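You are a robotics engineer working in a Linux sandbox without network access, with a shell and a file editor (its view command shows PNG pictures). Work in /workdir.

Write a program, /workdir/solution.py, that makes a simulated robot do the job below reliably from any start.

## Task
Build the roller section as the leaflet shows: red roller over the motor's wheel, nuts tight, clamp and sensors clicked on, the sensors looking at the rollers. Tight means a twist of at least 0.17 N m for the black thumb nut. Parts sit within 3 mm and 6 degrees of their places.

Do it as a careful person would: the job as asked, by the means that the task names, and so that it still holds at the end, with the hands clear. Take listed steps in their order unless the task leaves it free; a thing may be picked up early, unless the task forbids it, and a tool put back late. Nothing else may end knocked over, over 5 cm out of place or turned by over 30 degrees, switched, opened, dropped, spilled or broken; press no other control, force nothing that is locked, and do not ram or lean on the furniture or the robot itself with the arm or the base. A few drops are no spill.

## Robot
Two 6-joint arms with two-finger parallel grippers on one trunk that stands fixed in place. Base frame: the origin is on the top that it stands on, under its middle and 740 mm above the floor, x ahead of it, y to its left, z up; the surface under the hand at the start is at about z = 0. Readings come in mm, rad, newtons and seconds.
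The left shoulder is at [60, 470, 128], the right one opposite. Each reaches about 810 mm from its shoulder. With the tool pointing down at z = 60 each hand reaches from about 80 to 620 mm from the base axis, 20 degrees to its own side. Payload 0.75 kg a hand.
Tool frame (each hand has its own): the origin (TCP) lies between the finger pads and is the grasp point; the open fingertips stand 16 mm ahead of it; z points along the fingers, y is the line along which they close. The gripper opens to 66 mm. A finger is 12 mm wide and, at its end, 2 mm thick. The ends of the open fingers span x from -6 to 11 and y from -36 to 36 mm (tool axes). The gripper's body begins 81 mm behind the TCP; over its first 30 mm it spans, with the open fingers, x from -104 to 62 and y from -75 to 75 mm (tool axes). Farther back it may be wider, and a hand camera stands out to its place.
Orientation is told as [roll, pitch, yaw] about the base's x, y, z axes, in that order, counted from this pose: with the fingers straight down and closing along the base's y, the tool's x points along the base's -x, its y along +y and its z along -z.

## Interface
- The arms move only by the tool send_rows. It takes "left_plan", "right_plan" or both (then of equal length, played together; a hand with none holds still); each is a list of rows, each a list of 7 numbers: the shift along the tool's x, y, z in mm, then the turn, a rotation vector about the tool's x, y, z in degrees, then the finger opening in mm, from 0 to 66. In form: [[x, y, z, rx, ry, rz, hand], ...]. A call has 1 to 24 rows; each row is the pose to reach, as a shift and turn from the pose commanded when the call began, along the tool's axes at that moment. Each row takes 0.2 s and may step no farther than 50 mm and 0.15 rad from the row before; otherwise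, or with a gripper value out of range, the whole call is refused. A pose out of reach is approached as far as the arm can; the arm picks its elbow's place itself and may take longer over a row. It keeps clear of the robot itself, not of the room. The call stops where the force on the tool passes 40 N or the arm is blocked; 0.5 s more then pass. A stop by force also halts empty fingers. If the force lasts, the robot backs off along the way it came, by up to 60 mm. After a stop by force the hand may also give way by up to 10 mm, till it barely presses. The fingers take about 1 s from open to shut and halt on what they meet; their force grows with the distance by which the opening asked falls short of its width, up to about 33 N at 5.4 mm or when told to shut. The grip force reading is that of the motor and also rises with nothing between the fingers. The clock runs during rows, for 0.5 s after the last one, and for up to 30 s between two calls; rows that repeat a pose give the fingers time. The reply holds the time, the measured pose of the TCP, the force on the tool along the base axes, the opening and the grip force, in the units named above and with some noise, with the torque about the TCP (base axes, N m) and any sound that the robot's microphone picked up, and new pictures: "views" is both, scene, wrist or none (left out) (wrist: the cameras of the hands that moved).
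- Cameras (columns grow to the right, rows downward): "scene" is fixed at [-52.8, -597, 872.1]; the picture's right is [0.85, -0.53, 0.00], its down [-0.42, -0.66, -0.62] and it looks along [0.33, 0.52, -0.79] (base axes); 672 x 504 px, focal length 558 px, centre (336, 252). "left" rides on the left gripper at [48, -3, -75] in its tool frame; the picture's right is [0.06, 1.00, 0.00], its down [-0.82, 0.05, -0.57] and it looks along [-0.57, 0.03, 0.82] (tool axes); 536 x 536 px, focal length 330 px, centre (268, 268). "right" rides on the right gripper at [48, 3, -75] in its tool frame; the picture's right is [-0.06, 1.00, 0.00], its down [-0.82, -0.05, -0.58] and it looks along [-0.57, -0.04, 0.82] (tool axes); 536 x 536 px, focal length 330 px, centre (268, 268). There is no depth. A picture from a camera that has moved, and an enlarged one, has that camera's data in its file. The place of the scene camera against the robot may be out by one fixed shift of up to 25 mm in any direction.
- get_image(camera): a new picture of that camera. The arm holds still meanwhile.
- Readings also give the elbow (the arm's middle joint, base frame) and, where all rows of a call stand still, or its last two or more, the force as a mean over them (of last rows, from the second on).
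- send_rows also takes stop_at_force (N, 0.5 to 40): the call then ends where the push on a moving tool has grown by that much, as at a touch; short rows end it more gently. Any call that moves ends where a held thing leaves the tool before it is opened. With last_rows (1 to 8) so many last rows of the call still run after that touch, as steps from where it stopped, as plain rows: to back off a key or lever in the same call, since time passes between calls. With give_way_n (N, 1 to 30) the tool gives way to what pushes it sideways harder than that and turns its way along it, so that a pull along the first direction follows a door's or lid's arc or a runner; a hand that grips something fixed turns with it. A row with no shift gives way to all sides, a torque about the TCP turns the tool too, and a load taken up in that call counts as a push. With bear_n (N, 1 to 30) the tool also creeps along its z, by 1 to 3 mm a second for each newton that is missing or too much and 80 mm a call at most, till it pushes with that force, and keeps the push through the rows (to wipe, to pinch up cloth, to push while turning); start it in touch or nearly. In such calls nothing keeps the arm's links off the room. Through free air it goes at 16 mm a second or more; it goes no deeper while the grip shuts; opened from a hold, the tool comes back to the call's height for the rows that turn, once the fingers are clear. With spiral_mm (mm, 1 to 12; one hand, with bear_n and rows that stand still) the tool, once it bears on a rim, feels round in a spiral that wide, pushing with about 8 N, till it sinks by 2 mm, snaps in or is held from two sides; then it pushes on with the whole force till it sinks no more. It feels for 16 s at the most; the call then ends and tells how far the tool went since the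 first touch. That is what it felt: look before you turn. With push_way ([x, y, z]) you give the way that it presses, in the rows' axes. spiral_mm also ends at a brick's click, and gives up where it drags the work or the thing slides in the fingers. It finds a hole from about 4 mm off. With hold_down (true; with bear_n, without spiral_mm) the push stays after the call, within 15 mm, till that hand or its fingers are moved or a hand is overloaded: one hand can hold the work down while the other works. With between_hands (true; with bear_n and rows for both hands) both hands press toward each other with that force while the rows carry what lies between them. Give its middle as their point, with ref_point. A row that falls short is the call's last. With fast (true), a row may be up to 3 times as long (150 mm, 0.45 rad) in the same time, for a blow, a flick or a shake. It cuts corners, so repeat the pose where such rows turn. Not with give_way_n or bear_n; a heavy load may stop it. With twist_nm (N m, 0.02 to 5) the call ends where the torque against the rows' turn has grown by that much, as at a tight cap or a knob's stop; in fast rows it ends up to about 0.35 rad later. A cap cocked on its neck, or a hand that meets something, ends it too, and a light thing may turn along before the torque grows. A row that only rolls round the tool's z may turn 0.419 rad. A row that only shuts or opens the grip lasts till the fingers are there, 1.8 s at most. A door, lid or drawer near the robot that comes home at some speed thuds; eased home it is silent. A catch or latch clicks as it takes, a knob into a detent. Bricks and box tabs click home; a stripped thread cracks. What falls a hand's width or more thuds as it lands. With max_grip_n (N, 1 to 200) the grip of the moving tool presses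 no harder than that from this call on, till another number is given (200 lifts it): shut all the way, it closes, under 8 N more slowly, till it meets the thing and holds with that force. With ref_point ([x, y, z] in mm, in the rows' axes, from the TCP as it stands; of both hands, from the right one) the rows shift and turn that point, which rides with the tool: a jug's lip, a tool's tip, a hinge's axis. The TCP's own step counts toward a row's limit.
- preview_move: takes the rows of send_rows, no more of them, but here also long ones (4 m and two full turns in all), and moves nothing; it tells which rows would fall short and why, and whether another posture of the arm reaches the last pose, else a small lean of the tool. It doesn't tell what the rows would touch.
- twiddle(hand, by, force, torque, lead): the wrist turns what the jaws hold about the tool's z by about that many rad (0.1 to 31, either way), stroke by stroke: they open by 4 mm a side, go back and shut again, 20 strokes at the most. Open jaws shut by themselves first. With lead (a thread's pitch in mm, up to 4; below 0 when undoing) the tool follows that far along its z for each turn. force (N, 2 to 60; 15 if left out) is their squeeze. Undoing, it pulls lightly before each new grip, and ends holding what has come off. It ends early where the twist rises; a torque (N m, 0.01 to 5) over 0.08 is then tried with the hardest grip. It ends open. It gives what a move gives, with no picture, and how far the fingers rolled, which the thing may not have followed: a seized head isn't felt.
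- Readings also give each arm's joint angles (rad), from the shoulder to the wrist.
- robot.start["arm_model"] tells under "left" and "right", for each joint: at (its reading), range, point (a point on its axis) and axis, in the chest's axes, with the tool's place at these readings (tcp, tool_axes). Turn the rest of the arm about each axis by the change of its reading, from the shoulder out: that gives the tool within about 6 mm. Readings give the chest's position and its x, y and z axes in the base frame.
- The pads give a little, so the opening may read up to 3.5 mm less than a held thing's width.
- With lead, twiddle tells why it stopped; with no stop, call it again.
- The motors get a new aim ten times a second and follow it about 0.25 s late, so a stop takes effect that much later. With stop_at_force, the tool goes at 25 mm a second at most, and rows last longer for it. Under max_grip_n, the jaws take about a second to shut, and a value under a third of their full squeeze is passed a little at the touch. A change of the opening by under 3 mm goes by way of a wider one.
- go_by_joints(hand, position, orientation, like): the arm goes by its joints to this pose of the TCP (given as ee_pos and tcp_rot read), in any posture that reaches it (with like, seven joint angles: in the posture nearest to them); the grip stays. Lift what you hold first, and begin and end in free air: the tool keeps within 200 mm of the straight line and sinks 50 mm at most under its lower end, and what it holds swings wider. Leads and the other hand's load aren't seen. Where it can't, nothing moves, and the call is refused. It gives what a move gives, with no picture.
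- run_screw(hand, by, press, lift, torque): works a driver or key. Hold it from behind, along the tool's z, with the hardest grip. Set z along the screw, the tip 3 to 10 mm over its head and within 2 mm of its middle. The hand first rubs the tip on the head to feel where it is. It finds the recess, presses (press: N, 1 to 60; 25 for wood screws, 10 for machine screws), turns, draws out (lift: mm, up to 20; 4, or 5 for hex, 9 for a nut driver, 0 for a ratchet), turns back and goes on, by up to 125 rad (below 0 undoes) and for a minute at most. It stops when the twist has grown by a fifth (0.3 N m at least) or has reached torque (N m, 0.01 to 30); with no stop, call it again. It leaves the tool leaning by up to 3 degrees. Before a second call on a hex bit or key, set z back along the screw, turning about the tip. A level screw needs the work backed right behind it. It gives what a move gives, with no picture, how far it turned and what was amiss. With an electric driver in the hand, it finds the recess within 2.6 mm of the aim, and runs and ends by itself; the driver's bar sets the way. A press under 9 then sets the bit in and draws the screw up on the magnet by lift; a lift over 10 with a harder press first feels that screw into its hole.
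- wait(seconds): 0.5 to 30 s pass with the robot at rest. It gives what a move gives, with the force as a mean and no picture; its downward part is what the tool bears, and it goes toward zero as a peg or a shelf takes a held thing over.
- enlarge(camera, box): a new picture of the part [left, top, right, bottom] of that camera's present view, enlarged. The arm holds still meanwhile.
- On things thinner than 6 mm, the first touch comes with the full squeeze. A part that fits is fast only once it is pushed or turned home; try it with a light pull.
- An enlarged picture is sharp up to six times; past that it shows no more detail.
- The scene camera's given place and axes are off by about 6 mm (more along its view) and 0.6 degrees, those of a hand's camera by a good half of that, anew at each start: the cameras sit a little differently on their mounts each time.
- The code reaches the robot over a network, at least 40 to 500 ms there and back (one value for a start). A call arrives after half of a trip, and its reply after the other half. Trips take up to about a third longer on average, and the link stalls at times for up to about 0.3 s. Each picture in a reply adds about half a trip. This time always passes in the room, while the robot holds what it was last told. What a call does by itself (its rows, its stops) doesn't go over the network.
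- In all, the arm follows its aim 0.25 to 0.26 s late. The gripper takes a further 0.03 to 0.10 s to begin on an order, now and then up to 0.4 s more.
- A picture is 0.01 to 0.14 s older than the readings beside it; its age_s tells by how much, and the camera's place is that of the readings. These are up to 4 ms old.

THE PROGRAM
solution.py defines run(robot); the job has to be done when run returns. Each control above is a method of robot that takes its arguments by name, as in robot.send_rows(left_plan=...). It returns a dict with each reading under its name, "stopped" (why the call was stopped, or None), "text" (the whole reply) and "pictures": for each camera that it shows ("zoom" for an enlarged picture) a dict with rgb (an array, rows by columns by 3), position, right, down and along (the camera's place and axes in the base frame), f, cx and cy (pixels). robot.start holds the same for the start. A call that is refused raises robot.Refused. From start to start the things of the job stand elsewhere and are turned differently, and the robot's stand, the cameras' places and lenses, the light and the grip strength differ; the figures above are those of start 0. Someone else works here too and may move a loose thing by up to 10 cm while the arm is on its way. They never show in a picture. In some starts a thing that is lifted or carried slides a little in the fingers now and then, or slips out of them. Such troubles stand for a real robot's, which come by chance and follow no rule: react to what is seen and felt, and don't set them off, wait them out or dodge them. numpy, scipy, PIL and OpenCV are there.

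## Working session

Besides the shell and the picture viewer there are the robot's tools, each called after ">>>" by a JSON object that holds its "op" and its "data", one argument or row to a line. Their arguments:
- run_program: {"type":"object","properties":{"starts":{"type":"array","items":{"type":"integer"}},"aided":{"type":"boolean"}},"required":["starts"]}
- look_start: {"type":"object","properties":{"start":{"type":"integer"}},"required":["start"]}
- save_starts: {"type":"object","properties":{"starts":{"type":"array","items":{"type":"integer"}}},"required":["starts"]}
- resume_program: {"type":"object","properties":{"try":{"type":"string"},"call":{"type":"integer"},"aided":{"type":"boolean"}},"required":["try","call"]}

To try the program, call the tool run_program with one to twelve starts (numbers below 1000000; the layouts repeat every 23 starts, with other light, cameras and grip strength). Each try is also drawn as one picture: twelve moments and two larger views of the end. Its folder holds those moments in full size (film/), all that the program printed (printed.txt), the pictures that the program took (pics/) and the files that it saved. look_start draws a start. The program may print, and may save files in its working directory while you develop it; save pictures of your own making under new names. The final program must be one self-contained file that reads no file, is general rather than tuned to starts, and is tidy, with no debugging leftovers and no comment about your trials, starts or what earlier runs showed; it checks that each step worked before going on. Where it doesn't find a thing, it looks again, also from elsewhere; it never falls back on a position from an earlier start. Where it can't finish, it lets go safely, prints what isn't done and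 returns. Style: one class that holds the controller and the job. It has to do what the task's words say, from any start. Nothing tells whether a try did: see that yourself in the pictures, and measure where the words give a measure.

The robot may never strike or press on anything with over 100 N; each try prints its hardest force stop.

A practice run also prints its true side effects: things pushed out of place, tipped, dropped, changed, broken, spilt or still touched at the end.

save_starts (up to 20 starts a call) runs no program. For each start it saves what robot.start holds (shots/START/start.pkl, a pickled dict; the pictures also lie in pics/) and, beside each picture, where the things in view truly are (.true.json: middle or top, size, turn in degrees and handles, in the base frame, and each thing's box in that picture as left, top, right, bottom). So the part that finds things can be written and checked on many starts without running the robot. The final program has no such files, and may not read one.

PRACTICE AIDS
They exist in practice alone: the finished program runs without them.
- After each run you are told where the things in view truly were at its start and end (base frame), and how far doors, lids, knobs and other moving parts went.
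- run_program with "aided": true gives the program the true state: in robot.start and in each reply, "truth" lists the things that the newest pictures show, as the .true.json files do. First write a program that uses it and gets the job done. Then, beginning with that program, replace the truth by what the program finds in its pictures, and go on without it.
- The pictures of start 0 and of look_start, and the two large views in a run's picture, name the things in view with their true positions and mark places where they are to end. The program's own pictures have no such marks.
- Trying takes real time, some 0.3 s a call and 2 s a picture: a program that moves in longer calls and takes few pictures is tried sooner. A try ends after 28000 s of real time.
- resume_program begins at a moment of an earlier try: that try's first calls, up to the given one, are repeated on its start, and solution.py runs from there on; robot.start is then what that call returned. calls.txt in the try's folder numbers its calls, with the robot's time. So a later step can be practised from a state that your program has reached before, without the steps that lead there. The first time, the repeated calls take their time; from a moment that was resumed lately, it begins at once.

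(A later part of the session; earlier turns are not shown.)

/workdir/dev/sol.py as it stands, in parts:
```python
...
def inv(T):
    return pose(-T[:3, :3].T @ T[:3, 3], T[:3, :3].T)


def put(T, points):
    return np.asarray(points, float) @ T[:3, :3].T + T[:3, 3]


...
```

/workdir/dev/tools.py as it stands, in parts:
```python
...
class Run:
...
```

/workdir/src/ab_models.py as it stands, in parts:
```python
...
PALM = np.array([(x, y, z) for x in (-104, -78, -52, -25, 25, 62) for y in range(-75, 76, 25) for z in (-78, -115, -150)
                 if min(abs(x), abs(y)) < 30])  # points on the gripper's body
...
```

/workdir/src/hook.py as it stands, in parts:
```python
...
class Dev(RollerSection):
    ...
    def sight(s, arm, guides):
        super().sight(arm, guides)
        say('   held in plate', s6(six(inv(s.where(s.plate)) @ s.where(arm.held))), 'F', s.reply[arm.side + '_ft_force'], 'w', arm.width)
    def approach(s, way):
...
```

```bash
cd /workdir; for s in 4 5; do echo "=== $s"; sed -n '/==== surveyed/,$p' runs/028_start$s/dev.txt | grep -v "^   pic.*\(plate\|sensor\|stop\|clamp\|roller\|rail\|motor\|frame\)" | cut -c1-150 | head -60; done
```

```text
=== 4
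==== surveyed 63
==== trial nut:90 63
#63 t=179 cpu=18 pick right nut cost 4.77 [296.44 -346.26 20.25 | -22.79 29.83 72.30] w 24 at [ 293.39 -357.49   -0.  ] aside 0 RELAY RIGHTING
   pic [66] r nut sup 0.95 n 44 move [-0.45 0.61 0.20 | 0.01 0.00 -4.11] sd [0.08 0.11 0.49 | 0.26 0.25 1.39] 
   pic [66] r nut sup 0.95 n 44 move [-0.01 0.02 0.16 | 0.00 0.00 -0.20] sd [0.08 0.10 0.46 | 0.26 0.25 1.00] 
   pic [68] r nut sup 0.93 n 54 move [0.05 -0.01 0.21 | -0.27 -0.03 -0.10] sd [0.07 0.10 0.49 | 0.26 0.25 0.81] 
   pic [70] r nut sup 0.84 n 54 move [0.07 -0.06 0.27 | -0.10 -0.00 0.08] sd [0.07 0.11 0.44 | 0.25 0.25 0.70] 
   #71 servo 1 calls from [0.84 0.27 -0.27 | -0.09 0.01 0.08] to [0.56 -0.01 -0.02 | -0.21 0.09 0.06]
   picked True
   #72 fingers 0 -> 23.3 24.8
   pic [73] r nut sup 0.94 n 45 move [0.02 -0.37 0.03 | -0.80 -0.13 -0.21] sd [0.10 0.11 0.40 | 0.33 0.37 1.24] 
#73 t=206 cpu=18 set_down right 
   pic [76] r nut sup 0.71 n 45 move [0.02 -0.21 0.14 | -1.29 -0.26 0.09] sd [0.18 0.14 0.44 | 0.58 0.73 1.06] 
   pic [76] r nut sup 0.70 n 43 move [0.03 -0.47 -0.19 | -2.61 -0.38 -0.18] sd [0.37 0.65 1.02 | 2.43 1.54 1.35] wide
#77 t=219 cpu=19 release right
==== tipped 79
#79 t=223 cpu=19 fetch nut 
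#79 t=223 cpu=19 search   320
   pic [84] l nut sup 0.89 n 21 move [-0.58 -1.42 0.15 | 1.05 7.47 1.69] sd [0.42 3.74 0.27 | 1.96 1.10 4.26] 
   pic [84] l nut sup 0.89 n 21 move [-0.58 -1.42 0.15 | 1.05 7.47 1.69] sd [0.42 3.74 0.27 | 1.96 1.10 4.26] 
   pic [84] l nut sup 0.10 n 5 move [12.95 9.49 -0.48 | -1.63 -1.79 0.07] sd [1.52 3.33 3.88 | 4.67 4.17 12.00] 
   pic [84] l nut sup 0.11 n 13 move [3.29 -12.56 2.58 | -1.73 -3.14 -0.10] sd [4.32 2.24 3.50 | 4.31 3.33 12.00] 
   pic [84] l nut sup 0.46 n 21 move [0.76 -3.43 -0.61 | -0.33 -3.80 3.21] sd [0.61 0.80 3.74 | 3.53 3.05 2.81] 
   pic [84] l nut sup 0.54 n 15 move [1.08 3.33 -0.24 | -0.13 1.79 -4.10] sd [0.45 0.56 3.64 | 4.97 3.46 5.68] 
   pic [84] l nut sup 0.44 n 16 move [-1.40 -1.94 1.76 | 0.26 -1.32 5.16] sd [0.61 0.59 3.61 | 4.01 2.39 5.30] 
   pic [84] l nut sup 0.20 n 21 move [19.33 -16.64 -0.12 | -2.22 -3.36 0.22] sd [1.81 2.69 3.78 | 4.53 3.49 5.57] 
   pic [84] l nut sup 0.32 n 5 move [8.98 7.90 2.89 | -0.14 0.35 0.01] sd [6.65 1.63 3.18 | 4.69 4.80 12.00] 
   pic [84] l nut sup 0.41 n 22 move [6.31 0.23 -8.19 | -2.73 -1.49 -0.27] sd [0.83 3.77 1.92 | 1.50 2.89 4.87] 
   pic [84] l nut sup 0.29 n 14 move [4.34 1.23 6.00 | -1.98 8.59 -0.59] sd [1.77 3.96 1.00 | 2.50 3.79 4.94] 
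   found nut [136.1   0.2  10.5] up [ 0.03  1.   -0.02]
#84 t=238 cpu=20 search   210
#84 t=238 cpu=20 search   190
   pic [86] l nut sup 0.77 n 23 move [0.05 -1.11 -0.03 | -0.77 0.10 3.63] sd [0.23 2.32 0.24 | 1.97 0.81 3.17] 
   pic [86] l nut sup 0.76 n 23 move [-0.09 -0.53 -0.10 | -0.41 0.10 2.07] sd [0.24 2.36 0.27 | 2.12 0.79 3.25] 
   found nut [135.8   0.2  11.4] up [0.04 1.   0.01]
#86 t=243 cpu=24 pick right nut cost 8.49 [135.53 -6.25 20.44 | -1.95 -1.30 90.09] w 24 at [135.84   0.18  11.4 ] aside 0 RELAY RIGHTING
   pic [90] r nut sup 0.85 n 37 move [-0.52 1.80 -0.66 | 1.06 -0.01 -2.95] sd [0.18 1.48 0.46 | 0.62 0.61 2.86] 
   pic [90] r nut sup 0.84 n 39 move [-0.01 0.23 0.08 | 0.20 -0.16 -1.05] sd [0.14 1.04 0.32 | 0.45 0.43 1.72] 
   pic [92] r nut sup 0.88 n 44 move [0.14 -0.43 -0.27 | -0.01 0.04 -1.11] sd [0.11 0.73 0.28 | 0.31 0.34 1.45] 
   pic [94] r nut sup 0.86 n 60 move [0.07 0.19 -0.23 | -0.02 0.11 0.59] sd [0.08 0.48 0.25 | 0.23 0.27 1.24] 
   #97 servo 3 calls from [0.74 -0.35 1.88 | 0.18 -0.61 -0.09] to [0.04 0.08 0.63 | -0.13 -0.29 -0.11]
   picked True
   #98 fingers 0 -> 23.2 25.6
   pic [99] r nut sup 0.81 n 43 move [0.04 -0.03 0.20 | -0.12 -0.09 0.26] sd [0.13 0.41 0.21 | 0.24 0.42 1.15] 
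#99 t=274 cpu=24 set_down right 
   pic [101] r nut sup 0.83 n 42 move [-0.02 0.01 -0.00 | -0.27 0.02 0.34] sd [0.11 0.39 0.20 | 0.26 0.35 1.27] 
   pic [101] r nut sup 0.84 n 42 move [-0.02 0.04 0.02 | -0.29 0.03 0.69] sd [0.13 0.64 0.33 | 0.27 0.41 1.73] wide
#102 t=282 cpu=24 release right
#104 t=285 cpu=24 search   320
   pic [107] r nut sup 0.83 n 16 move [-3.10 -1.65 -0.03 | -2.87 15.73 0.16] sd [0.40 3.75 0.30 | 1.90 1.28 4.31] 
   pic [107] r nut sup 0.53 n 18 move [-2.00 -1.34 -0.92 | 1.92 0.36 -0.28] sd [0.50 3.80 0.35 | 2.84 1.41 4.49] 
   found nut [166.2 -32.5  10.3] up [-0.    1.    0.05]
#107 t=293 cpu=24 search   210
#107 t=293 cpu=24 search   190
   pic [109] r nut sup 0.83 n 18 move [-1.07 -0.20 -0.29 | 0.11 5.95 0.45] sd [0.23 2.42 0.33 | 2.50 0.87 3.96] 
   pic [109] r nut sup 0.83 n 18 move [-1.08 -0.18 -0.29 | 0.10 5.95 0.44] sd [0.23 2.43 0.33 | 2.50 0.87 3.96] 
   found nut [166.1 -31.9  11.8] up [ 0.01  1.   -0.  ]
#109 t=297 cpu=27 pick right nut cost 7.31 [165.55 -50.02 18.98 | 28.27 26.84 -88.27] w 24 at [166.09 -31.88  11.75] aside 0 RELAY RIGHTING
   pic [112] r nut sup 0.83 n 26 move [0.33 -1.69 -0.05 | -1.65 2.14 0.22] sd [0.14 1.72 0.26 | 0.87 0.75 3.52] 
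   pic [112] r nut sup 0.83 n 26 move [-0.00 -0.14 -0.02 | -0.02 -0.01 -0.04] sd [0.11 1.27 0.19 | 0.62 0.54 2.86] 
=== 5
==== surveyed 63
==== trial nut:180 63
#63 t=169 cpu=20 pick right nut cost 5.08 [328.46 -298.41 20.25 | -28.83 26.56 91.45] w 24 at [ 329.42 -310.01   -0.  ] aside 0 RELAY RIGHTING
   pic [67] r nut sup 0.90 n 49 move [-0.49 -1.60 -0.01 | -0.01 0.08 -2.29] sd [0.10 0.12 0.79 | 0.31 0.30 1.03] 
   pic [67] r nut sup 0.90 n 49 move [-0.02 -0.00 -0.00 | 0.00 0.07 -0.05] sd [0.09 0.11 0.71 | 0.30 0.29 0.74] 
   pic [69] r nut sup 0.88 n 49 move [-0.20 -0.26 0.18 | -0.04 0.10 -0.24] sd [0.09 0.11 0.61 | 0.30 0.29 0.68] 
   pic [71] r nut sup 0.91 n 49 move [-0.13 0.16 0.22 | -0.02 0.04 -0.06] sd [0.08 0.10 0.51 | 0.30 0.29 0.63] 
   #71 servo 0 calls from [-0.07 -0.20 -0.14 | 0.16 0.06 0.01] to [-0.07 -0.20 -0.14 | 0.16 0.06 0.01]
   picked True
   #72 fingers 0 -> 23.3 30.5
   pic [73] r nut sup 0.93 n 41 move [-0.04 0.05 0.25 | -0.05 0.10 -0.28] sd [0.11 0.12 0.45 | 0.42 0.41 1.15] 
#73 t=196 cpu=20 set_down right 
   pic [76] r nut sup 0.67 n 40 move [-0.04 -0.00 -0.01 | -0.24 -0.16 0.09] sd [0.21 0.22 0.48 | 0.90 0.80 1.08] 
   pic [76] r nut sup 0.71 n 43 move [0.12 -0.81 -0.58 | -3.31 -0.56 -0.18] sd [0.42 0.65 1.00 | 2.67 1.68 1.40] wide
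#77 t=208 cpu=21 release right
#79 t=211 cpu=21 search   320
   pic [83] l nut sup 0.77 n 22 move [-0.96 -0.68 0.06 | -0.91 7.43 0.79] sd [0.53 3.77 0.28 | 2.05 0.98 4.43] 
   pic [83] l nut sup 0.77 n 22 move [-0.96 -0.68 0.06 | -0.91 7.43 0.79] sd [0.53 3.77 0.28 | 2.05 0.98 4.43] 
   found nut [164.2  61.2  11.3] up [0.01 1.   0.02]
#83 t=224 cpu=21 search   210
#83 t=224 cpu=21 search   190
   pic [85] l nut sup 0.76 n 23 move [0.62 -1.02 -0.11 | -0.21 0.00 1.85] sd [0.27 2.42 0.28 | 2.16 0.90 3.28] 
   pic [85] l nut sup 0.76 n 23 move [0.63 -1.02 -0.11 | -0.18 -0.01 1.84] sd [0.27 2.42 0.28 | 2.16 0.90 3.28] 
   found nut [164.2  61.4  10.9] up [0.03 1.   0.  ]
#85 t=228 cpu=22 pick left nut cost 7.33 [164.01 62.09 18.16 | -28.90 26.11 86.33] w 24 at [164.24  61.43  10.91] aside 0 RELAY RIGHTING
   pic [88] l nut sup 0.82 n 30 move [-0.24 -1.35 -0.92 | 0.40 0.16 -1.30] sd [0.14 1.77 0.20 | 0.70 0.70 3.77] 
   pic [88] l nut sup 0.81 n 30 move [-0.01 -0.16 0.02 | 0.08 -0.31 -1.72] sd [0.11 1.26 0.15 | 0.51 0.51 3.11] 
   pic [90] l nut sup 0.85 n 41 move [-0.13 -0.01 0.38 | -0.66 -0.09 -1.74] sd [0.07 0.90 0.12 | 0.35 0.35 2.39] 
   pic [92] l nut sup 0.87 n 42 move [-0.01 0.75 -0.03 | -0.65 -0.31 -0.28] sd [0.07 0.67 0.09 | 0.28 0.28 2.04] 
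   #97 servo 5 calls from [0.52 1.58 -0.80 | -0.47 0.60 -0.08] to [0.22 -0.32 0.23 | -0.83 -0.11 0.22]
   picked True
   #98 fingers 0 -> 23.3 30.4
   pic [99] l nut sup 0.82 n 27 move [-0.13 -0.24 -0.13 | -0.60 0.11 0.24] sd [0.08 0.58 0.09 | 0.30 0.48 2.02] 
#99 t=254 cpu=23 set_down left 
   pic [102] l nut sup 0.89 n 18 move [-0.06 -1.27 0.42 | 1.87 -0.28 -0.23] sd [0.08 0.53 0.10 | 0.42 0.37 2.09] 
   pic [102] l nut sup 0.85 n 19 move [-0.20 -3.97 0.74 | 1.84 -0.32 0.09] sd [0.09 0.93 0.16 | 0.48 0.40 2.73] wide
#103 t=267 cpu=23 release left
==== tipped 105
#105 t=271 cpu=23 fetch nut 
#105 t=271 cpu=23 search   320
   pic [109] r nut sup 0.53 n 20 move [1.18 -1.20 -2.32 | 6.22 -4.41 -1.24] sd [0.45 3.69 0.72 | 1.80 1.69 3.82] 
   pic [109] r nut sup 0.61 n 19 move [2.06 -0.87 -1.40 | -6.76 -11.18 0.73] sd [0.43 3.66 0.82 | 2.53 1.73 3.21] 
   pic [109] r nut sup 0.88 n 16 move [-1.33 -0.29 -1.34 | -1.56 2.51 -1.78] sd [0.46 0.47 3.51 | 3.03 3.00 3.15] 
   pic [109] r nut sup 0.88 n 15 move [0.93 -0.42 -0.52 | -2.35 -1.19 -0.76] sd [0.45 0.46 3.44 | 2.76 2.08 3.51] 
   pic [109] r nut sup 0.85 n 19 move [-0.68 0.21 -2.55 | 3.29 4.67 1.26] sd [0.72 0.66 3.44 | 2.53 2.48 4.68] 
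   found nut [189.9 -60.7  15.5] up [-0.02  0.04 -1.  ]
#109 t=283 cpu=23 search   210
#109 t=283 cpu=23 search   190
   pic [111] r nut sup 0.87 n 15 move [0.07 0.06 1.13 | -0.15 -0.85 -0.85] sd [0.33 0.21 2.10 | 1.58 1.08 2.38] 
   pic [111] r nut sup 0.88 n 15 move [0.30 0.39 0.30 | 3.32 -0.32 3.12] sd [0.25 0.21 2.10 | 1.63 1.07 1.94] 
   pic [111] r nut sup 0.88 n 25 move [-0.89 -0.06 -4.17 | 0.28 4.98 -0.33] sd [0.53 0.36 2.09 | 1.56 1.39 3.44] 
   pic [111] r nut sup 0.53 n 22 move [-0.15 -2.86 -1.40 | -4.74 -1.48 -3.07] sd [0.33 2.31 0.66 | 1.18 1.45 4.11] 
   pic [111] r nut sup 0.43 n 23 move [-0.49 -1.17 -1.48 | 3.83 2.30 -1.53] sd [0.36 2.55 0.36 | 0.97 1.10 4.65] 
   found nut [190.3 -59.9  14.7] up [-0.01 -0.06 -1.  ]
#111 t=287 cpu=26 pick right nut cost 8.54 [190.44 -56.69 17.54 | -2.84 2.33 86.85] w 24 at [190.29 -59.86  14.72] aside 0 RELAY RIGHTING
   pic [114] r nut sup 0.89 n 38 move [0.54 -1.35 -1.65 | -2.22 0.48 0.17] sd [0.12 0.41 1.31 | 0.66 0.75 1.54] 
   pic [114] r nut sup 0.88 n 38 move [-0.01 -0.03 -0.10 | 0.01 0.14 -0.04] sd [0.09 0.30 0.95 | 0.47 0.54 1.09] 
   pic [116] r nut sup 0.93 n 40 move [-0.22 -0.20 0.52 | 0.08 -0.06 -0.22] sd [0.09 0.30 0.69 | 0.35 0.42 0.86] 
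   pic [118] r nut sup 0.95 n 43 move [-0.10 0.05 0.30 | -0.05 0.27 -0.12] sd [0.08 0.26 0.51 | 0.28 0.33 0.72] 
   #118 servo 0 calls from [0.13 -0.70 -0.60 | 0.02 0.28 0.07] to [0.13 -0.70 -0.60 | 0.02 0.28 0.07]
```

```bash
cd /workdir; sed -n '/==== tipped/,$p' runs/028_start3/dev.txt | grep -v "^   pic.*\(plate\|sensor\|stop\|clamp\|roller\|rail\|motor\|nut\|pink\)" | cut -c1-150 | awk 'length>0' | head -110
```

```text
==== tipped 80
==== step 2 green frame call 80
#80 t=195 cpu=16 fetch green frame 
#80 t=195 cpu=16 search   320
   pic [83] r green frame sup 0.91 n 194 move [-1.03 19.17 -4.26 | 6.23 -1.36 -6.25] sd [0.40 0.55 0.25 | 0.29 0.16 0.36] 
   pic [83] r green frame sup 0.40 n 254 move [3.80 14.93 0.86 | -6.80 2.43 10.77] sd [0.95 0.23 2.51 | 0.27 0.72 0.06] 
   found green frame [156.  -28.3  32.3] up [-0.11  0.96 -0.25]
#83 t=203 cpu=17 search   210
#83 t=203 cpu=17 search   190
   pic [87] r green frame sup 0.90 n 244 move [0.22 19.48 -2.99 | 6.23 -1.37 -6.32] sd [0.18 0.32 0.14 | 0.20 0.08 0.14] 
   pic [87] r green frame sup 0.40 n 251 move [-13.80 -0.28 -1.50 | -5.09 0.61 6.10] sd [0.37 0.76 0.14 | 1.14 0.11 0.31] 
   found green frame [156.3 -27.8  32.4] up [-0.11  0.96 -0.25]
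#87 t=213 cpu=22 pick right green frame cost 6.68 [220.98 -31.47 27.78 | -5.48 33.65 -4.56] w 31 at [156.32 -27.84  32.37] aside 0 RELAY RIGHTING
   pic [89] r green frame sup 0.94 n 204 move [-0.36 0.36 0.01 | 0.27 -0.02 -0.05] sd [0.14 0.50 0.08 | 0.54 0.04 0.16] 
   pic [91] r green frame sup 0.87 n 213 move [-0.09 0.79 0.01 | 0.72 -0.02 0.08] sd [0.13 0.43 0.04 | 0.42 0.03 0.11] 
   pic [93] r green frame sup 0.87 n 206 move [0.02 -1.18 0.25 | -0.71 0.02 -0.05] sd [0.10 0.34 0.04 | 0.35 0.04 0.09] 
   #98 send_rows: stopped in row 3 (right hand): the force on the tool passed its limit at 40 N (the readings are from after the stop); the commanded 
  !! fetch: the right arm didn't get there: stopped in row 3 (right hand): the force on the tool passed its limit at 40 N (the readings are from after
  !!! mount RuntimeError the right arm didn't get there: stopped in row 3 (right hand): the force on the tool passed its limit at 40 N (the readings a
#98 t=235 cpu=23 recover
#98 t=235 cpu=23 start_afresh right 25
==== again 2 green frame call 100
#100 t=239 cpu=23 fetch green frame 
#100 t=239 cpu=23 search   190
   pic [104] r green frame sup 0.89 n 243 move [2.27 19.39 -2.74 | 6.18 -1.40 -6.32] sd [0.18 0.32 0.14 | 0.20 0.08 0.15] 
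   pic [104] r green frame sup 0.43 n 251 move [-7.15 -0.52 -3.46 | -5.48 3.12 5.81] sd [0.38 0.77 0.15 | 1.09 0.11 0.32] 
   found green frame [156.3 -27.9  32.3] up [-0.11  0.96 -0.25]
#104 t=248 cpu=28 pick left green frame cost 7.54 [220.97 -31.54 27.72 | -5.47 33.60 -4.59] w 31 at [156.31 -27.89  32.25] aside 0 RELAY RIGHTING
   pic [108] l green frame sup 0.79 n 202 move [-0.45 6.95 0.01 | 8.13 -0.01 0.63] sd [0.16 0.75 0.06 | 0.65 0.05 0.31] 
   pic [110] l green frame sup 0.84 n 149 move [0.26 -0.93 0.83 | 0.40 -0.03 -0.16] sd [0.19 0.68 0.06 | 0.57 0.06 0.29] 
   #111 send_rows: stopped in row 6 (left hand): the force on the tool passed its limit at 50 N (the readings are from after the stop); the commanded 
  !! fetch: the left arm didn't get there: stopped in row 6 (left hand): the force on the tool passed its limit at 50 N (the readings are from after t
  !!! mount RuntimeError the left arm didn't get there: stopped in row 6 (left hand): the force on the tool passed its limit at 50 N (the readings are
#111 t=269 cpu=29 recover
#111 t=269 cpu=29 start_afresh left 25
==== again 2 green frame call 113
#113 t=272 cpu=29 fetch green frame 
#113 t=272 cpu=29 search   190
   pic [119] r green frame sup 0.90 n 236 move [2.02 19.38 -2.83 | 6.23 -1.39 -6.25] sd [0.17 0.32 0.13 | 0.20 0.07 0.14] 
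   pic [119] r green frame sup 0.41 n 262 move [-7.22 -0.22 -3.18 | -5.11 3.05 6.13] sd [0.49 0.65 0.14 | 1.06 0.10 0.33] 
   found green frame [156.4 -27.7  32.3] up [-0.11  0.96 -0.25]
#119 t=289 cpu=36 pick left green frame cost 8.41 [164.17 -28.90 51.62 | -16.37 6.86 -92.94] w 5.5 at [156.42 -27.67  32.25] aside 0 RELAY RIGHTING
   pic [123] l green frame sup 0.91 n 175 move [-1.17 1.11 -0.07 | 0.37 0.05 -0.16] sd [0.17 0.57 0.13 | 0.30 0.06 0.18] 
   pic [125] l green frame sup 0.88 n 169 move [0.08 -0.03 0.13 | 0.02 0.01 -0.04] sd [0.12 0.37 0.08 | 0.21 0.04 0.12] 
   pic [127] l green frame sup 0.91 n 67 move [0.03 -0.33 0.21 | -0.20 0.02 -0.07] sd [0.07 0.29 0.13 | 0.18 0.05 0.10] 
   #128 servo 1 calls from [-0.79 0.70 -0.54 | -0.02 -0.21 0.10] to [0.32 -0.17 -0.42 | -0.31 -0.44 0.08]
   picked True
   #129 fingers 0 -> 5.2 25.3
   pic [130] l green frame sup 0.86 n 65 move [-0.31 -0.70 -2.41 | -0.14 -0.02 -0.24] sd [0.07 0.29 0.17 | 0.25 0.08 0.12] 
#130 t=316 cpu=37 set_down left 
   pic [132] l green frame sup 0.86 n 112 move [0.08 -1.37 -0.83 | 2.18 0.13 0.48] sd [0.11 0.30 0.06 | 0.20 0.06 0.11] 
   pic [132] l green frame sup 0.80 n 90 move [0.03 -3.92 -1.23 | -0.98 0.18 -0.07] sd [0.13 0.37 0.08 | 0.23 0.09 0.11] wide
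#133 t=324 cpu=37 release left
   #134 fingers 15.5 -> 15.2 0.0
#135 t=327 cpu=37 search   320
   pic [138] l green frame sup 0.90 n 189 move [-4.04 -0.18 -0.93 | 0.29 0.47 0.01] sd [0.37 0.71 0.23 | 0.34 0.12 0.39] 
   pic [138] l green frame sup 0.47 n 148 move [0.77 -0.02 -0.83 | 2.55 0.37 -0.43] sd [0.67 2.86 0.21 | 2.94 0.09 0.82] 
   pic [138] l green frame sup 0.39 n 196 move [6.48 6.45 -2.79 | -9.87 1.05 0.39] sd [0.41 0.26 0.87 | 0.37 0.36 0.07] 
   found green frame [135.6  61.3  12.6] up [ 0.    0.99 -0.15]
#138 t=334 cpu=38 search   210
#138 t=334 cpu=38 search   190
   pic [140] l green frame sup 0.42 n 198 move [2.33 -14.38 -0.57 | -9.61 -0.22 0.41] sd [0.42 0.17 0.58 | 0.28 0.73 0.06] 
   pic [140] l green frame sup 0.56 n 202 move [5.02 -12.31 0.74 | -10.71 -2.80 0.45] sd [0.73 0.20 1.37 | 0.20 0.30 0.04] 
   found green frame [146.3  96.9   0.7] up [ 0.05 -0.19  0.98]
#140 t=338 cpu=39 pick left green frame cost 0.74 [135.91 91.19 55.55 | 10.59 -6.22 -89.33] w 8 at [146.27  96.93   0.74] aside 0  False
   pic [142] l green frame sup 0.04 n 165 move [3.81 -3.95 1.70 | -2.54 -0.55 0.08] sd [1.09 0.31 1.56 | 0.31 0.43 0.09] 
   picked False
#142 t=345 cpu=40 search   320
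   pic [144] l green frame sup 0.90 n 189 move [2.16 0.34 -0.23 | 0.25 0.43 -0.09] sd [0.35 0.71 0.20 | 0.37 0.11 0.41] 
   pic [144] l green frame sup 0.43 n 177 move [2.83 -0.69 -2.13 | 1.48 0.39 -0.24] sd [0.58 1.51 0.16 | 1.80 0.11 0.76] 
   pic [144] l green frame sup 0.22 n 289 move [0.15 7.59 -0.10 | -10.30 0.21 3.02] sd [0.65 0.25 1.48 | 0.27 0.62 0.09] 
   found green frame [135.5  61.3  13. ] up [-0.    0.99 -0.15]
#144 t=351 cpu=40 search   210
#144 t=351 cpu=40 search   190
   pic [146] l green frame sup 0.53 n 200 move [2.36 -12.30 0.52 | -10.76 -1.73 0.44] sd [0.26 0.17 0.55 | 0.19 0.28 0.04] 
   found green frame [146.3  95.2   0.5] up [ 0.03 -0.19  0.98]
#146 t=356 cpu=42 pick left green frame cost 0.73 [135.85 90.45 55.42 | 9.79 -7.09 -89.35] w 8 at [146.27  95.16   0.52] aside 0  False
   pic [148] l green frame sup 0.04 n 172 move [13.35 -4.17 1.31 | -2.65 -0.03 -0.05] sd [1.03 0.29 1.73 | 0.28 1.10 0.09] 
   picked False
#148 t=363 cpu=42 search   320
   pic [150] l green frame sup 0.90 n 193 move [0.96 0.35 -0.17 | 0.29 0.45 -0.04] sd [0.34 0.69 0.20 | 0.36 0.11 0.39] 
   pic [150] l green frame sup 0.43 n 177 move [0.30 -0.65 4.43 | 0.41 -2.18 0.26] sd [0.62 1.45 0.16 | 1.88 0.10 0.77] 
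   pic [150] l green frame sup 0.23 n 289 move [-2.02 7.30 0.76 | -10.63 2.55 3.03] sd [0.61 0.25 1.28 | 0.28 0.55 0.09] 
   found green frame [135.6  61.2  13. ] up [ 0.    0.99 -0.15]
#150 t=369 cpu=43 search   210
#150 t=369 cpu=43 search   190
   pic [152] l green frame sup 0.41 n 198 move [-6.36 -13.54 -1.10 | -9.40 1.16 0.35] sd [0.42 0.15 0.74 | 0.23 1.03 0.06] 
   pic [152] l green frame sup 0.42 n 204 move [3.72 -11.01 -0.14 | -9.60 -0.40 0.40] sd [0.61 0.16 0.61 | 0.26 1.28 0.08] 
   pic [154] l green frame sup 0.86 n 256 move [-5.03 0.08 -1.94 | 0.28 0.43 -0.24] sd [0.18 0.34 0.10 | 0.24 0.06 0.15] 
   found green frame [135.4  60.7  13. ] up [-0.    0.99 -0.15]
#154 t=380 cpu=49 pick left green frame cost 6.10 [200.30 61.10 15.15 | -0.26 27.58 0.32] w 31 at [135.42  60.68  13.02] aside 0 RELAY RIGHTING
   pic [156] l green frame sup 0.34 n 178 move [0.41 8.27 0.42 | 8.06 -0.00 0.24] sd [0.18 0.95 0.08 | 1.27 0.06 0.33] 
   picked False
#156 t=388 cpu=49 search   320
   pic [158] l green frame sup 0.91 n 191 move [-3.03 -0.13 -0.81 | 0.27 0.42 -0.06] sd [0.36 0.69 0.22 | 0.34 0.12 0.39] 
   pic [158] l green frame sup 0.49 n 152 move [2.13 -1.17 -1.00 | 2.40 0.35 -0.64] sd [0.57 2.80 0.19 | 2.73 0.09 0.79] 
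   found green frame [135.7  61.3  12.7] up [ 0.    0.99 -0.15]
#158 t=393 cpu=50 search   210
#158 t=393 cpu=50 search   190
   pic [160] l green frame sup 0.53 n 202 move [2.35 -8.77 1.28 | -10.84 -1.65 0.48] sd [0.28 0.18 0.60 | 0.19 0.27 0.05] 
   pic [160] l green frame sup 0.55 n 202 move [3.61 -12.20 1.15 | -10.82 -0.63 0.47] sd [0.60 0.18 1.13 | 0.19 0.33 0.05] 
   found green frame [146.1  92.7   1.1] up [ 0.01 -0.19  0.98]
#160 t=397 cpu=52 pick left green frame cost 0.72 [135.63 89.07 56.12 | 8.97 -8.00 -89.33] w 8 at [146.12  92.71   1.15] aside 0  False
   pic [162] l green frame sup 0.05 n 232 move [16.29 -3.54 0.28 | 2.22 -1.66 0.08] sd [0.71 0.15 1.09 | 0.16 0.75 0.11] 
   picked False
#162 t=405 cpu=52 search   320
   pic [164] l green frame sup 0.91 n 194 move [0.07 -0.08 0.03 | 0.20 0.42 -0.03] sd [0.34 0.67 0.20 | 0.36 0.10 0.38] 
   pic [164] l green frame sup 0.41 n 181 move [1.19 0.42 4.40 | 0.52 -2.15 0.78] sd [0.59 1.41 0.17 | 1.94 0.10 0.73] 
   pic [164] l green frame sup 0.34 n 207 move [-7.51 22.71 -0.55 | -8.59 -1.19 8.05] sd [0.48 0.24 1.17 | 0.36 0.54 0.08] 
   found green frame [135.8  61.3  12.6] up [ 0.    0.99 -0.15]
```

```bash
cd /workdir/dev; for s in 4 5; do echo "=== $s"; sed -n '/==== tipped/,$p' ../runs/028_start$s/dev.txt | grep -v "^   pic" | cut -c1-170 | tail -n +9 | grep -v "search\|release\|fingers" | head -32; done; cat v.py | head -30; timeout 100 python v.py 028_start3 2 1.0 93 110 156 154
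```

```text
=== 4
   #97 servo 3 calls from [0.74 -0.35 1.88 | 0.18 -0.61 -0.09] to [0.04 0.08 0.63 | -0.13 -0.29 -0.11]
#99 t=274 cpu=24 set_down right 
   found nut [166.2 -32.5  10.3] up [-0.    1.    0.05]
   found nut [166.1 -31.9  11.8] up [ 0.01  1.   -0.  ]
#109 t=297 cpu=27 pick right nut cost 7.31 [165.55 -50.02 18.98 | 28.27 26.84 -88.27] w 24 at [166.09 -31.88  11.75] aside 0 RELAY RIGHTING
   #121 servo 5 calls from [-0.42 -1.29 -0.60 | -0.77 0.44 -0.20] to [0.04 -0.40 -0.89 | -0.37 0.15 0.29]
#123 t=326 cpu=27 set_down right 
   found nut [194.1  62.3  -0.5] up [-0.04  0.08  1.  ]
   found nut [194.6  61.8   0.6] up [0.   0.03 1.  ]
#135 t=360 cpu=29 pick right nut cost 0.90 [194.59 61.50 24.59 | 1.41 -1.63 88.42] w 24 at [194.65  61.81   0.58] aside 0  False
   #148 servo 5 calls from [-0.74 -0.30 0.33 | -0.35 -0.33 -0.15] to [-0.29 0.08 0.69 | -0.13 -0.81 -0.34]
#150 t=391 cpu=29 set_down right 
#156 t=407 cpu=30 withdraw
left errors [-0.25 -0.05  0.12  2.54 -0.24 -2.88] [-0.02 -0.1   0.03  0.05  0.03  0.02] [-0.02 -0.   -0.1   0.07] mount [-2.64 0.49 -0.59 | 0.21 -0.27 -0.06] drag [[2.3, 
right errors [-0.34 -0.22  0.29 -1.2   2.27 -0.  ] [ 0.12  0.05 -0.23 -0.04  0.2   0.06] [-0.01  0.11 -0.01  0.21] mount [2.57 2.14 -0.59 | 0.31 0.08 -0.01] drag [[1.2, -
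plate [301.16 35.63 16.01 | 0.01 0.00 -90.61]
pink frame True [482.64 258.08 0.00 | 0.00 0.00 85.93] 
green frame True [476.68 -152.70 0.00 | 0.00 0.00 86.11] 
rail True [300.24 262.63 -0.00 | 0.00 0.00 7.78] 
rail True [297.46 -228.68 -0.00 | 0.00 0.00 176.49] 
stop True [481.47 513.73 -0.00 | 0.00 0.00 109.19] 
stop True [585.53 -301.15 -0.00 | 0.00 0.00 79.75] 
red roller True [347.84 421.12 15.00 | 0.00 0.00 95.54] 
clamp True [292.73 -423.03 -0.11 | -0.06 -0.13 117.70] 
sensor True [224.97 -324.58 -0.00 | -0.00 -0.00 -104.03] 
sensor True [356.36 -432.28 -0.20 | -0.01 0.13 -105.46] 
motor True [141.28 -236.30 0.00 | 0.00 0.00 -73.75] 
steel roller True [243.07 460.89 15.00 | 0.00 0.00 95.67] 
steel roller True [252.56 362.67 15.00 | 0.00 0.00 95.82] 
steel roller True [247.48 411.97 15.00 | 0.00 0.00 95.22] 
steel roller True [342.78 470.70 15.00 | 0.00 0.00 95.66] 
steel roller True [352.43 371.35 15.00 | 0.00 0.00 95.73] 
=== 5
   #118 servo 0 calls from [0.13 -0.70 -0.60 | 0.02 0.28 0.07] to [0.13 -0.70 -0.60 | 0.02 0.28 0.07]
#120 t=307 cpu=27 set_down right 
   found nut [164.6  30.4  15. ] up [-0.08 -0.02 -1.  ]
   found nut [165.8  30.3  14.4] up [-0.    0.02 -1.  ]
#131 t=336 cpu=31 pick left nut cost 8.49 [166.27 27.30 17.34 | 0.93 0.86 -80.73] w 24 at [165.78  30.32  14.4 ] aside 0 RELAY RIGHTING
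   #139 servo 1 calls from [0.55 0.83 0.44 | 0.02 0.16 -0.06] to [0.44 0.07 0.14 | -0.18 0.18 -0.05]
#141 t=358 cpu=32 set_down left 
   found nut [166.   30.9  13.2] up [ 0.   -0.04 -1.  ]
   found nut [166.4  30.9  12.9] up [-0.   -0.05 -1.  ]
#151 t=380 cpu=36 pick left nut cost 7.12 [166.26 39.59 13.69 | -29.95 29.53 86.96] w 24 at [166.35  30.9   12.88] aside 0 RELAY RIGHTING
   #158 servo 0 calls from [-0.42 0.29 0.30 | 0.44 -0.53 0.28] to [-0.42 0.29 0.30 | 0.44 -0.53 0.28]
#160 t=401 cpu=36 set_down left 
   found nut [193.  -59.   11.8] up [-0.    1.    0.03]
   found nut [193.2 -58.8  12.2] up [-0.    1.    0.05]
#172 t=436 cpu=44 pick right nut cost 5.16 [210.87 -58.66 20.45 | -0.30 31.86 0.27] w 24 at [193.16 -58.8   12.22] aside 0 RELAY RIGHTING
   #177 send_rows: stopped in row 5 (right hand): the force on the tool passed its limit at 40 N (the readings are from after the stop); the commanded pose is now the mea
  !! fetch: the right arm didn't get there: stopped in row 5 (right hand): the force on the tool passed its limit at 40 N (the readings are from after the stop); the comm
#177 t=451 cpu=44 recover
#177 t=451 cpu=44 start_afresh right 25
#179 t=454 cpu=44 fetch nut 
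   found nut [193.5 -59.3  11.8] up [-0.02  1.    0.03]
#181 t=458 cpu=50 pick right nut cost 8.07 [205.72 -59.03 21.10 | -1.36 -1.50 0.20] w 24 at [193.46 -59.29  11.78] aside 0 RELAY RIGHTING
   #189 servo 2 calls from [-0.91 2.01 1.14 | -1.71 -0.32 -0.26] to [-0.16 -0.16 -0.28 | -0.25 -0.00 -0.21]
#191 t=481 cpu=51 set_down right 
   found nut [195.8   1.5  10.2] up [-0.02  1.    0.01]
   found nut [195.6   1.6  11.4] up [-0.05  1.    0.  ]
#202 t=511 cpu=58 pick left nut cost 6.46 [213.74 2.57 18.72 | -3.36 34.83 0.92] w 24 at [195.64   1.61  11.44] aside 0 RELAY RIGHTING
   #210 servo 2 calls from [-0.82 0.10 1.64 | 0.20 0.02 -0.08] to [-0.12 0.55 0.07 | 0.16 -0.42 -0.11]
#212 t=532 cpu=58 set_down left 
   found nut [188.4 -62.   -0.8] up [-0.01 -0.01  1.  ]
   found nut [188.5 -61.4   0.2] up [-0.    0.02  1.  ]
#224 t=562 cpu=60 pick right nut cost 0.45 [188.85 -61.48 24.21 | 1.24 -0.42 60.14] w 24 at [188.5 -61.4   0.2] aside 0  False
"""v.py RUN cols scale n n ... [box=l,t,r,b] [raw] [names=a,b]"""
from tools import *
r=Run(sys.argv[1]); cols=int(sys.argv[2]); sc=float(sys.argv[3])
opt=dict(a.split('=') for a in sys.argv[4:] if '=' in a); ims=[]
for a in sys.argv[4:]:
    if '=' in a: continue
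    raw=a.endswith('r'); n=int(a.rstrip('r')); n=min(r.files,key=lambda k:abs(k-n))
    if raw: im=Image.open(r.files[n]).convert('RGB').rotate(180).resize((int(536*sc),)*2,Image.BICUBIC)
    else: im=show(r,n,opt['names'].split(',') if 'names' in opt else None,max(1,int(sc))).resize((int(536*sc),)*2,Image.BICUBIC)
    if 'box' in opt: im=im.crop([int(float(x)*sc) for x in opt['box'].split(',')])
    if 'gain' in opt: im=im.point(lambda v:int(255*(v/255)**float(opt['gain'])))
    ImageDraw.Draw(im).text((3,13),str(n),fill=(255,255,0)); ims.append(im)
mont(ims,cols)
```

View /tmp/a.png

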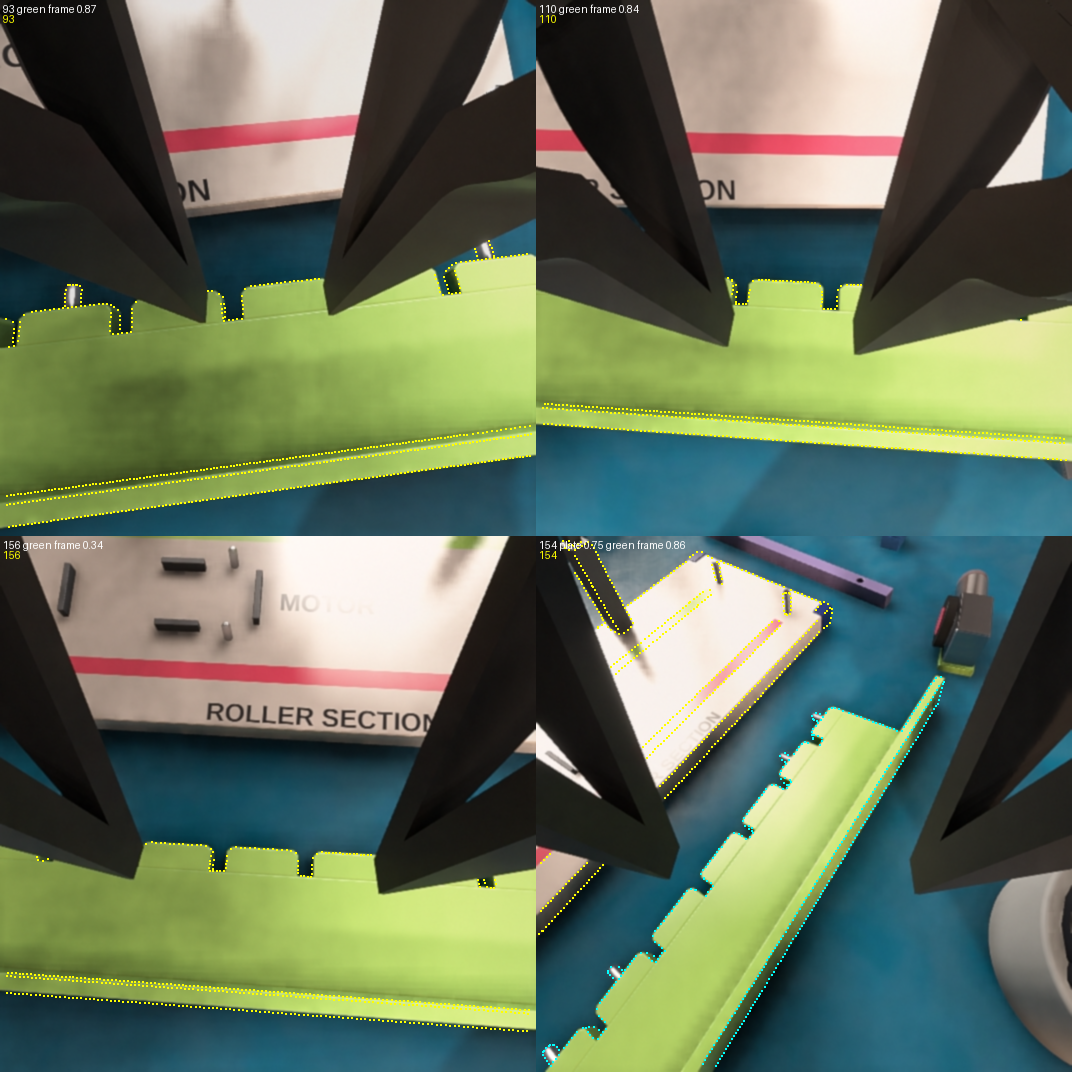

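```bash
cd /workdir/dev; cat tools.py | head -40; sed -n '/^def frame_solids/,/^def /p' ../src/ab_models.py | head -24; grep -n "^ *\(9[0-8]\|10[89]\|11[01]\)\b" ../runs/028_start3/calls.txt | cut -c1-260
```

```text
import os; os.environ['OMP_NUM_THREADS']='1'; os.environ['OPENBLAS_NUM_THREADS']='1'
from sol import *
import pickle,time,glob,json,sys
from PIL import Image, ImageDraw
np.set_printoptions(suppress=True,linewidth=200,precision=2)
def overlay(pic,items,others=(),scale=1,rot=True,text=None):
    im=Image.fromarray(np.clip(pic.soft,0,255).astype(np.uint8)).resize(tuple(int(x) for x in pic.size*scale),Image.BICUBIC); d=ImageDraw.Draw(im)
    for k,(m,T) in enumerate(items):
        e=visible_edges(pic,m,T,list(others)+[it for j,it in enumerate(items) if j!=k],gap=4)
        for u,v in e.uv*scale: d.rectangle([u-.5,v-.5,u+.5,v+.5],fill=[(255,255,0),(0,255,255),(255,128,0)][k%3])
    if rot: im=im.rotate(180)
    if text: ImageDraw.Draw(im).text((3,3),text,fill=(255,255,255))
    return im
def mont(ims,cols,out='/tmp/a.png',size=None):
    if size: ims=[i.resize((size,int(size*i.height/i.width)),Image.LANCZOS) for i in ims]
    w=max(i.width for i in ims);h=max(i.height for i in ims)
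    M=Image.new('RGB',(cols*w,h*((len(ims)+cols-1)//cols)))
    for k,im in enumerate(ims): M.paste(im,((k%cols)*w,(k//cols)*h))
    M.save(out)
def readT(r,h): return pose(r[h+'_ee_pos'],Rotation.from_euler('xyz',r[h+'_tcp_rot']).as_matrix()@TOOL_DOWN)
def start(s): return pickle.load(open(f'/workdir/shots/{s}/start.pkl','rb'))

class Run:
    def __init__(s, name):
        s.dir='/workdir/runs/'+name; s.log=pickle.load(open(s.dir+'/log.pkl','rb'))
        files=sorted(f for f in glob.glob(s.dir+'/pics/*.png') if not os.path.basename(f).startswith('000')); files.sort(key=lambda f:int(os.path.basename(f).split('_')[0]))
        s.raw={r['n']:r for r in s.log['raw']}
        s.files=dict(zip(sorted(s.raw),files)); s.meas=s.log['meas']
        if len(files)!=len(s.raw): print('mismatch',len(files),len(s.raw))
    def pic(s,n):
        r=dict(s.raw[n]); r['rgb']=np.array(Image.open(s.files[n]).convert('RGB')); p=as_picture(r); p.rgb=r['rgb']; return p
    def im(s,n,rot=True):
        im=Image.open(s.files[n]).convert('RGB'); im=im.rotate(180) if rot else im
        ImageDraw.Draw(im).text((3,3),str(n),fill=(255,255,0)); return im
NAMES={'gear motor':'motor','pink side frame':'pink frame','green side frame':'green frame','red drive roller':'red roller','steel roller':'steel roller','guide rail':'rail','end stop':'stop','motor clamp':'clamp','black thumb nut':'nut','end sensor':'sensor'}
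def truth(s):
    T={}
    for f in glob.glob(f'/workdir/shots/{s%23}/pics/*.true.json'):
        for t in json.load(open(f))['things']: T[(t['name'],tuple(t['centre']))]=t
    out=[]
def frame_solids(paint):
    floor = 49.3
    solids = [box(paint, -174, 174, -12, 12, 0, 5.5, 0.7), box(paint, -126, 126, -4, 4, 5.5, floor, 0.7)]
    for a, b in zip([-126] + [x + 3.5 for x in SLOTS], [x - 3.5 for x in SLOTS] + [126]):
        outline = [(a, floor), (b, floor), (b, WALL_TOP - 2), (b - 2, WALL_TOP), (a + 2, WALL_TOP), (a, WALL_TOP - 2)]
        solids.append(prism(paint, outline, -4, 4, 1, 0.7))
    solids += [rod("steel", (x, 0, WALL_TOP), (x, 0, 69), 2.5, 1.0) for x in (-116, -76, 76, 116)]
    return solids + [hole(x, 0, 5.5, 3.6) for x in (-160, 160)]


def nut_solids():
90:90 224.0 s send_rows
91:91 224.8 s send_rows
92:92 227.4 s send_rows
93:93 228.3 s send_rows
94:94 229.9 s send_rows
95:95 231.3 s send_rows
96:96 232.8 s send_rows
97:97 234.2 s send_rows
98:98 235.4 s send_rows
108:108 263.8 s send_rows
109:109 266.3 s send_rows
110:110 267.1 s send_rows
111:111 269.1 s send_rows
```

```bash
cd /workdir/src; sed -n '/    def move/,/    def dip/p' c2_move.py | head -80; sed -n '/^def level_spread/,/^def /p' a_geometry.py | head
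```

```text
    def move(self, arm, *goals, pace=35.0, free=True):
        """Takes the tool through these poses along straight lines."""
        path, A = [arm.q], self.where(arm.tool)
        for B in goals:
            path += self.line(arm, path[-1], A, B, pace)
            A = B
        self.drive(arm, path[1:], free)

    def servo(self, arm, goal, points=((0, 0, 0),), tolerance=0.4, gap=0.0):
        """Lines these points of the tool up with where they are at the goal, which a dip by the gap then reaches.

        Small moves scatter, so it uses few joints and goes on till one comes out well.
        """
        arms = np.asarray(points, float) @ goal[:3, :3].T
        rows = [np.c_[np.eye(3), -skew(r)] / [[tolerance], [tolerance], [1.5]] / np.sqrt(len(arms)) for r in arms]
        rows = np.vstack(rows + [np.c_[np.zeros((3, 3)), np.eye(3) / np.radians(1.5)]])
        for count in range(20):
            J = forward(arm.chain, arm.q)[1]
            swing, height = J[:, SHOULDER] / J[2, SHOULDER], np.eye(6)[2]
            W = np.vstack([rows - np.outer(rows @ swing, height), height / 1.8])
            miss = W @ (between(self.where(arm.tool), goal) + gap * swing)
            if length(miss) < 1 + 0.04 * count + 0.2 * max(0, count - 12):
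                return
            options = []
            for chosen in list(itertools.product((False, True), repeat=6))[1:]:
                j, change = np.flatnonzero(chosen), np.zeros(6)
                A = W @ J[:, j]
                change[j] = np.linalg.lstsq(A, miss, rcond=None)[0]
                options.append((length(A @ change[j] - miss) ** 2 + 0.5 * ((A * SCATTER[j]) ** 2).sum(), change))
            self.drive(arm, [arm.q + min(options, key=lambda option: option[0])[1]])
        raise RuntimeError(f"the {arm.side} arm doesn't settle")

    def dip(self, arm, depth):
def level_spread(T, mm, degrees):
    """Covariance, in T's own axes, of a step whose standard deviations are told in base axes."""
    A = adjoint(pose(turn=T[:3, :3].T))
    return A @ spread(mm, degrees) @ A.T


def length(v):
```

```bash
cd /workdir/dev; grep -n "^SLOTS\|^WALL_TOP\|SLOTS *=" sol.py; sed -n '/^class Logged\|^class Spy\|def observe/,+14p' ../src/hook.py | head -50; cat > t120.py <<'E'
from tools import *
r=Run('028_start3')
for m in r.meas:
    if m['n'] in (89,91,93,108,110): print({k:(np.round(v,1).tolist() if k in('T',) else v) for k,v in m.items() if k in ('n','name','T','support')})
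print(r.meas[0].keys(), r.raw[93].keys())
E
timeout 60 python t120.py
```

```text
262:WALL_TOP = 60.3
263:SLOTS = [38.0 * k - 95.0 for k in range(6)]
class Spy:
    def __init__(s, robot): s._r = robot; s.start = robot.start; s.Refused = robot.Refused; s.n = 0; s.t = 0; s.raw = []
    def __getattr__(s, name):
        f = getattr(s._r, name)
        def g(**k):
            s.n += 1
            r = f(**k)
            s.t = r.get('t', s.t)
            for p in r.get('pictures', {}).values(): s.raw.append({a: b for a, b in p.items() if a != 'rgb'}); s.raw[-1]['n'] = s.n
            LOG['calls'].append((s.n, name, k, {a: b for a, b in r.items() if a not in ('pictures', 'truth')}))
            t = r.get('text', '')
            extra = [l for l in t.split('\n') if l and 'joints allow' not in l and 'stops so far' not in l and not l.startswith(('t:', 'left_', 'right_', 'chest', 'picture', 'Picture'))]
            if (r.get('stopped') or extra): say('   #%d %s:' % (s.n, name), r.get('stopped'), ' / '.join(extra)[:400])
            return r
        return g
dict_keys(['n', 'side', 'name', 'T', 'guess', 'S', 'cov', 'support', 'count', 'q', 'width', 'camera', 'mount', 'held', 'taken', 'wide', 'things', 'plate']) dict_keys(['position', 'right', 'down', 'along', 'f', 'cx', 'cy', 'age_s', 'n'])
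```

```bash
cd /workdir/dev; cat > t120.py <<'E'
from tools import *
r=Run('028_start3')
for m in r.meas:
    if m['n'] in (89,91,93,108,110) and m['name']=='green frame':
        T=m['T']; F=m['mount']@T  # frame in tool
        tips=put(inv(F),[(3,s*m['width']/2,16) for s in (-1,1)])
        print(m['n'],m['width'],round(m['support'],2),'tips in frame',tips.round(1).tolist(),'tool z',inv(F)[:3,2].round(2))
for c in r.log['calls']:
    if 88<=c[0]<=98 or 108<=c[0]<=111:
        s='right' if c[0]<100 else 'left'; d=c[3]; print(c[0],np.round(d[s+'_ee_pos'],1),d[s+'_width'],np.round(d[s+'_ft_force'],0), len(c[2].get(s+'_plan',[])))
E
timeout 60 python t120.py
```

```text
88 [219.3 -28.7 111.5] 66.0 [3. 5. 1.] 16
89 [219.3 -28.7 111.5] 66.0 [3. 6. 1.] 1
90 [218.3 -31.3  83. ] 34.1 [ -6. -11.  -2.] 7
91 [218.3 -31.3  83.2] 34.1 [ -7. -11.  -2.] 1
92 [219.9 -20.7  53.9] 34.1 [-2. -1. 25.] 9
93 [219.9 -20.7  53.8] 34.1 [-2. -1. 25.] 1
94 [219.7 -21.8  53.7] 34.1 [-12. -16.  22.] 4
95 [220.3 -21.3  51.4] 34.1 [-3. -1. 25.] 4
96 [220.  -22.2  51.8] 34.1 [ 3.  9. 28.] 4
97 [220.  -22.6  51.9] 34.1 [-1.  1. 26.] 4
98 [219.8 -22.6  52. ] 34.1 [-4. -5. -1.] 4
108 [222.  -27.9 112.9] 66.0 [ 3. -5.  2.] 1
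109 [222.4 -28.5  78.6] 34.2 [-8. 13. -0.] 8
110 [222.4 -28.5  78.6] 34.2 [-8. 12.  0.] 1
111 [222.4 -38.6  73.6] 34.2 [ 5. -9.  2.] 9
```

```bash
cd /workdir/src; sed -n '/^def plate_solids/,/^def /p' ab_models.py | head -24; sed -n '/^def clearance/,/^def /p' a_geometry.py | head -14; sed -n '/^def cramp/,/^def /p' *.py | head -6; sed -n '/    def keep_off/,/    def /p' *.py | head -12; cd ../dev; cat > t120.py <<'E'
from tools import *
r=Run('028_start3')
for m in r.meas:
    if m['n'] in (91,93,110) and 'green' in m['name']:
        tool=m['camera']@inv(m['mount']); P=inv(m['plate'])@tool
        pts=put(P,PALM); k=np.argsort(pts[:,2])[:3]
        print(m['n'],tool[:3,3].round(1),'palm on plate',pts[k].round(0).tolist())
print([ (m['n'],m['name']) for m in r.meas if m['n'] in (93,110)])
E
timeout 60 python t120.py
```

```text
def plate_solids():
    solids = [box("plate", -185, 185, -60, 80, -13, 0, 0.8)]
    for s, paint, edge in ((-1, "pink", -60), (1, "green", 80)):
        solids += [box(paint, -148, 148, 35 * s - 4, 35 * s + 4, -0.5, 0.03),
                   box("grey", 76 * s - 7, 76 * s + 7, 57, 71, 0, 58, 0.8),
                   box("grey", 76 * s - 4, 76 * s + 4, 60, 68, 58, 68, 0.8),
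                   box("grey", 44.2 * s - 77.5, 44.2 * s - 74.5, -12, 12, 0, 5, 0.5),
                   box("grey", -77, -57, 15.2 * s - 1.5, 15.2 * s + 1.5, 0, 5, 0.5),
                   rod("steel", (-44.2, 18.1 * s, 0), (-44.2, 18.1 * s, 7.5), 1.9)]
        for e in (-1, 1):
            solids += [rod("steel", (160 * e, 35 * s, 0), (160 * e, 35 * s, 17), 2.8),
                       box("navy", 170.6 * e, 185.9 * e, edge - 8 * s, edge + 0.9 * s, -13, 0.6, 0.8)]
    return solids


def motor_solids():
def clearance(solids, points):
    """About how far each of the points is from the solids."""
    least = np.full(len(points), np.inf)
    for s in solids:
        if s.radius is None:
            off = (points @ s.planes[:, :3].T + s.planes[:, 3]).max(1)
        else:
            h = (points - s.a) @ s.axis
            off = np.max([length(points - s.a - h[:, None] * s.axis) - s.radius, -h, h - length(s.b - s.a)], 0)
        least = np.minimum(least, off)
    return least


def cramp(gap):
    """What it costs to come this near to something."""
    return 4 * np.exp(-gap / 8) if gap > -3 else np.inf


@functools.cache
    def keep_off(self):
        return [moved(s, flat(0, self.middle)) for s in ROOM] + STANDS

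    def aim_for(self, arm, q, way=0.0):
[]
```

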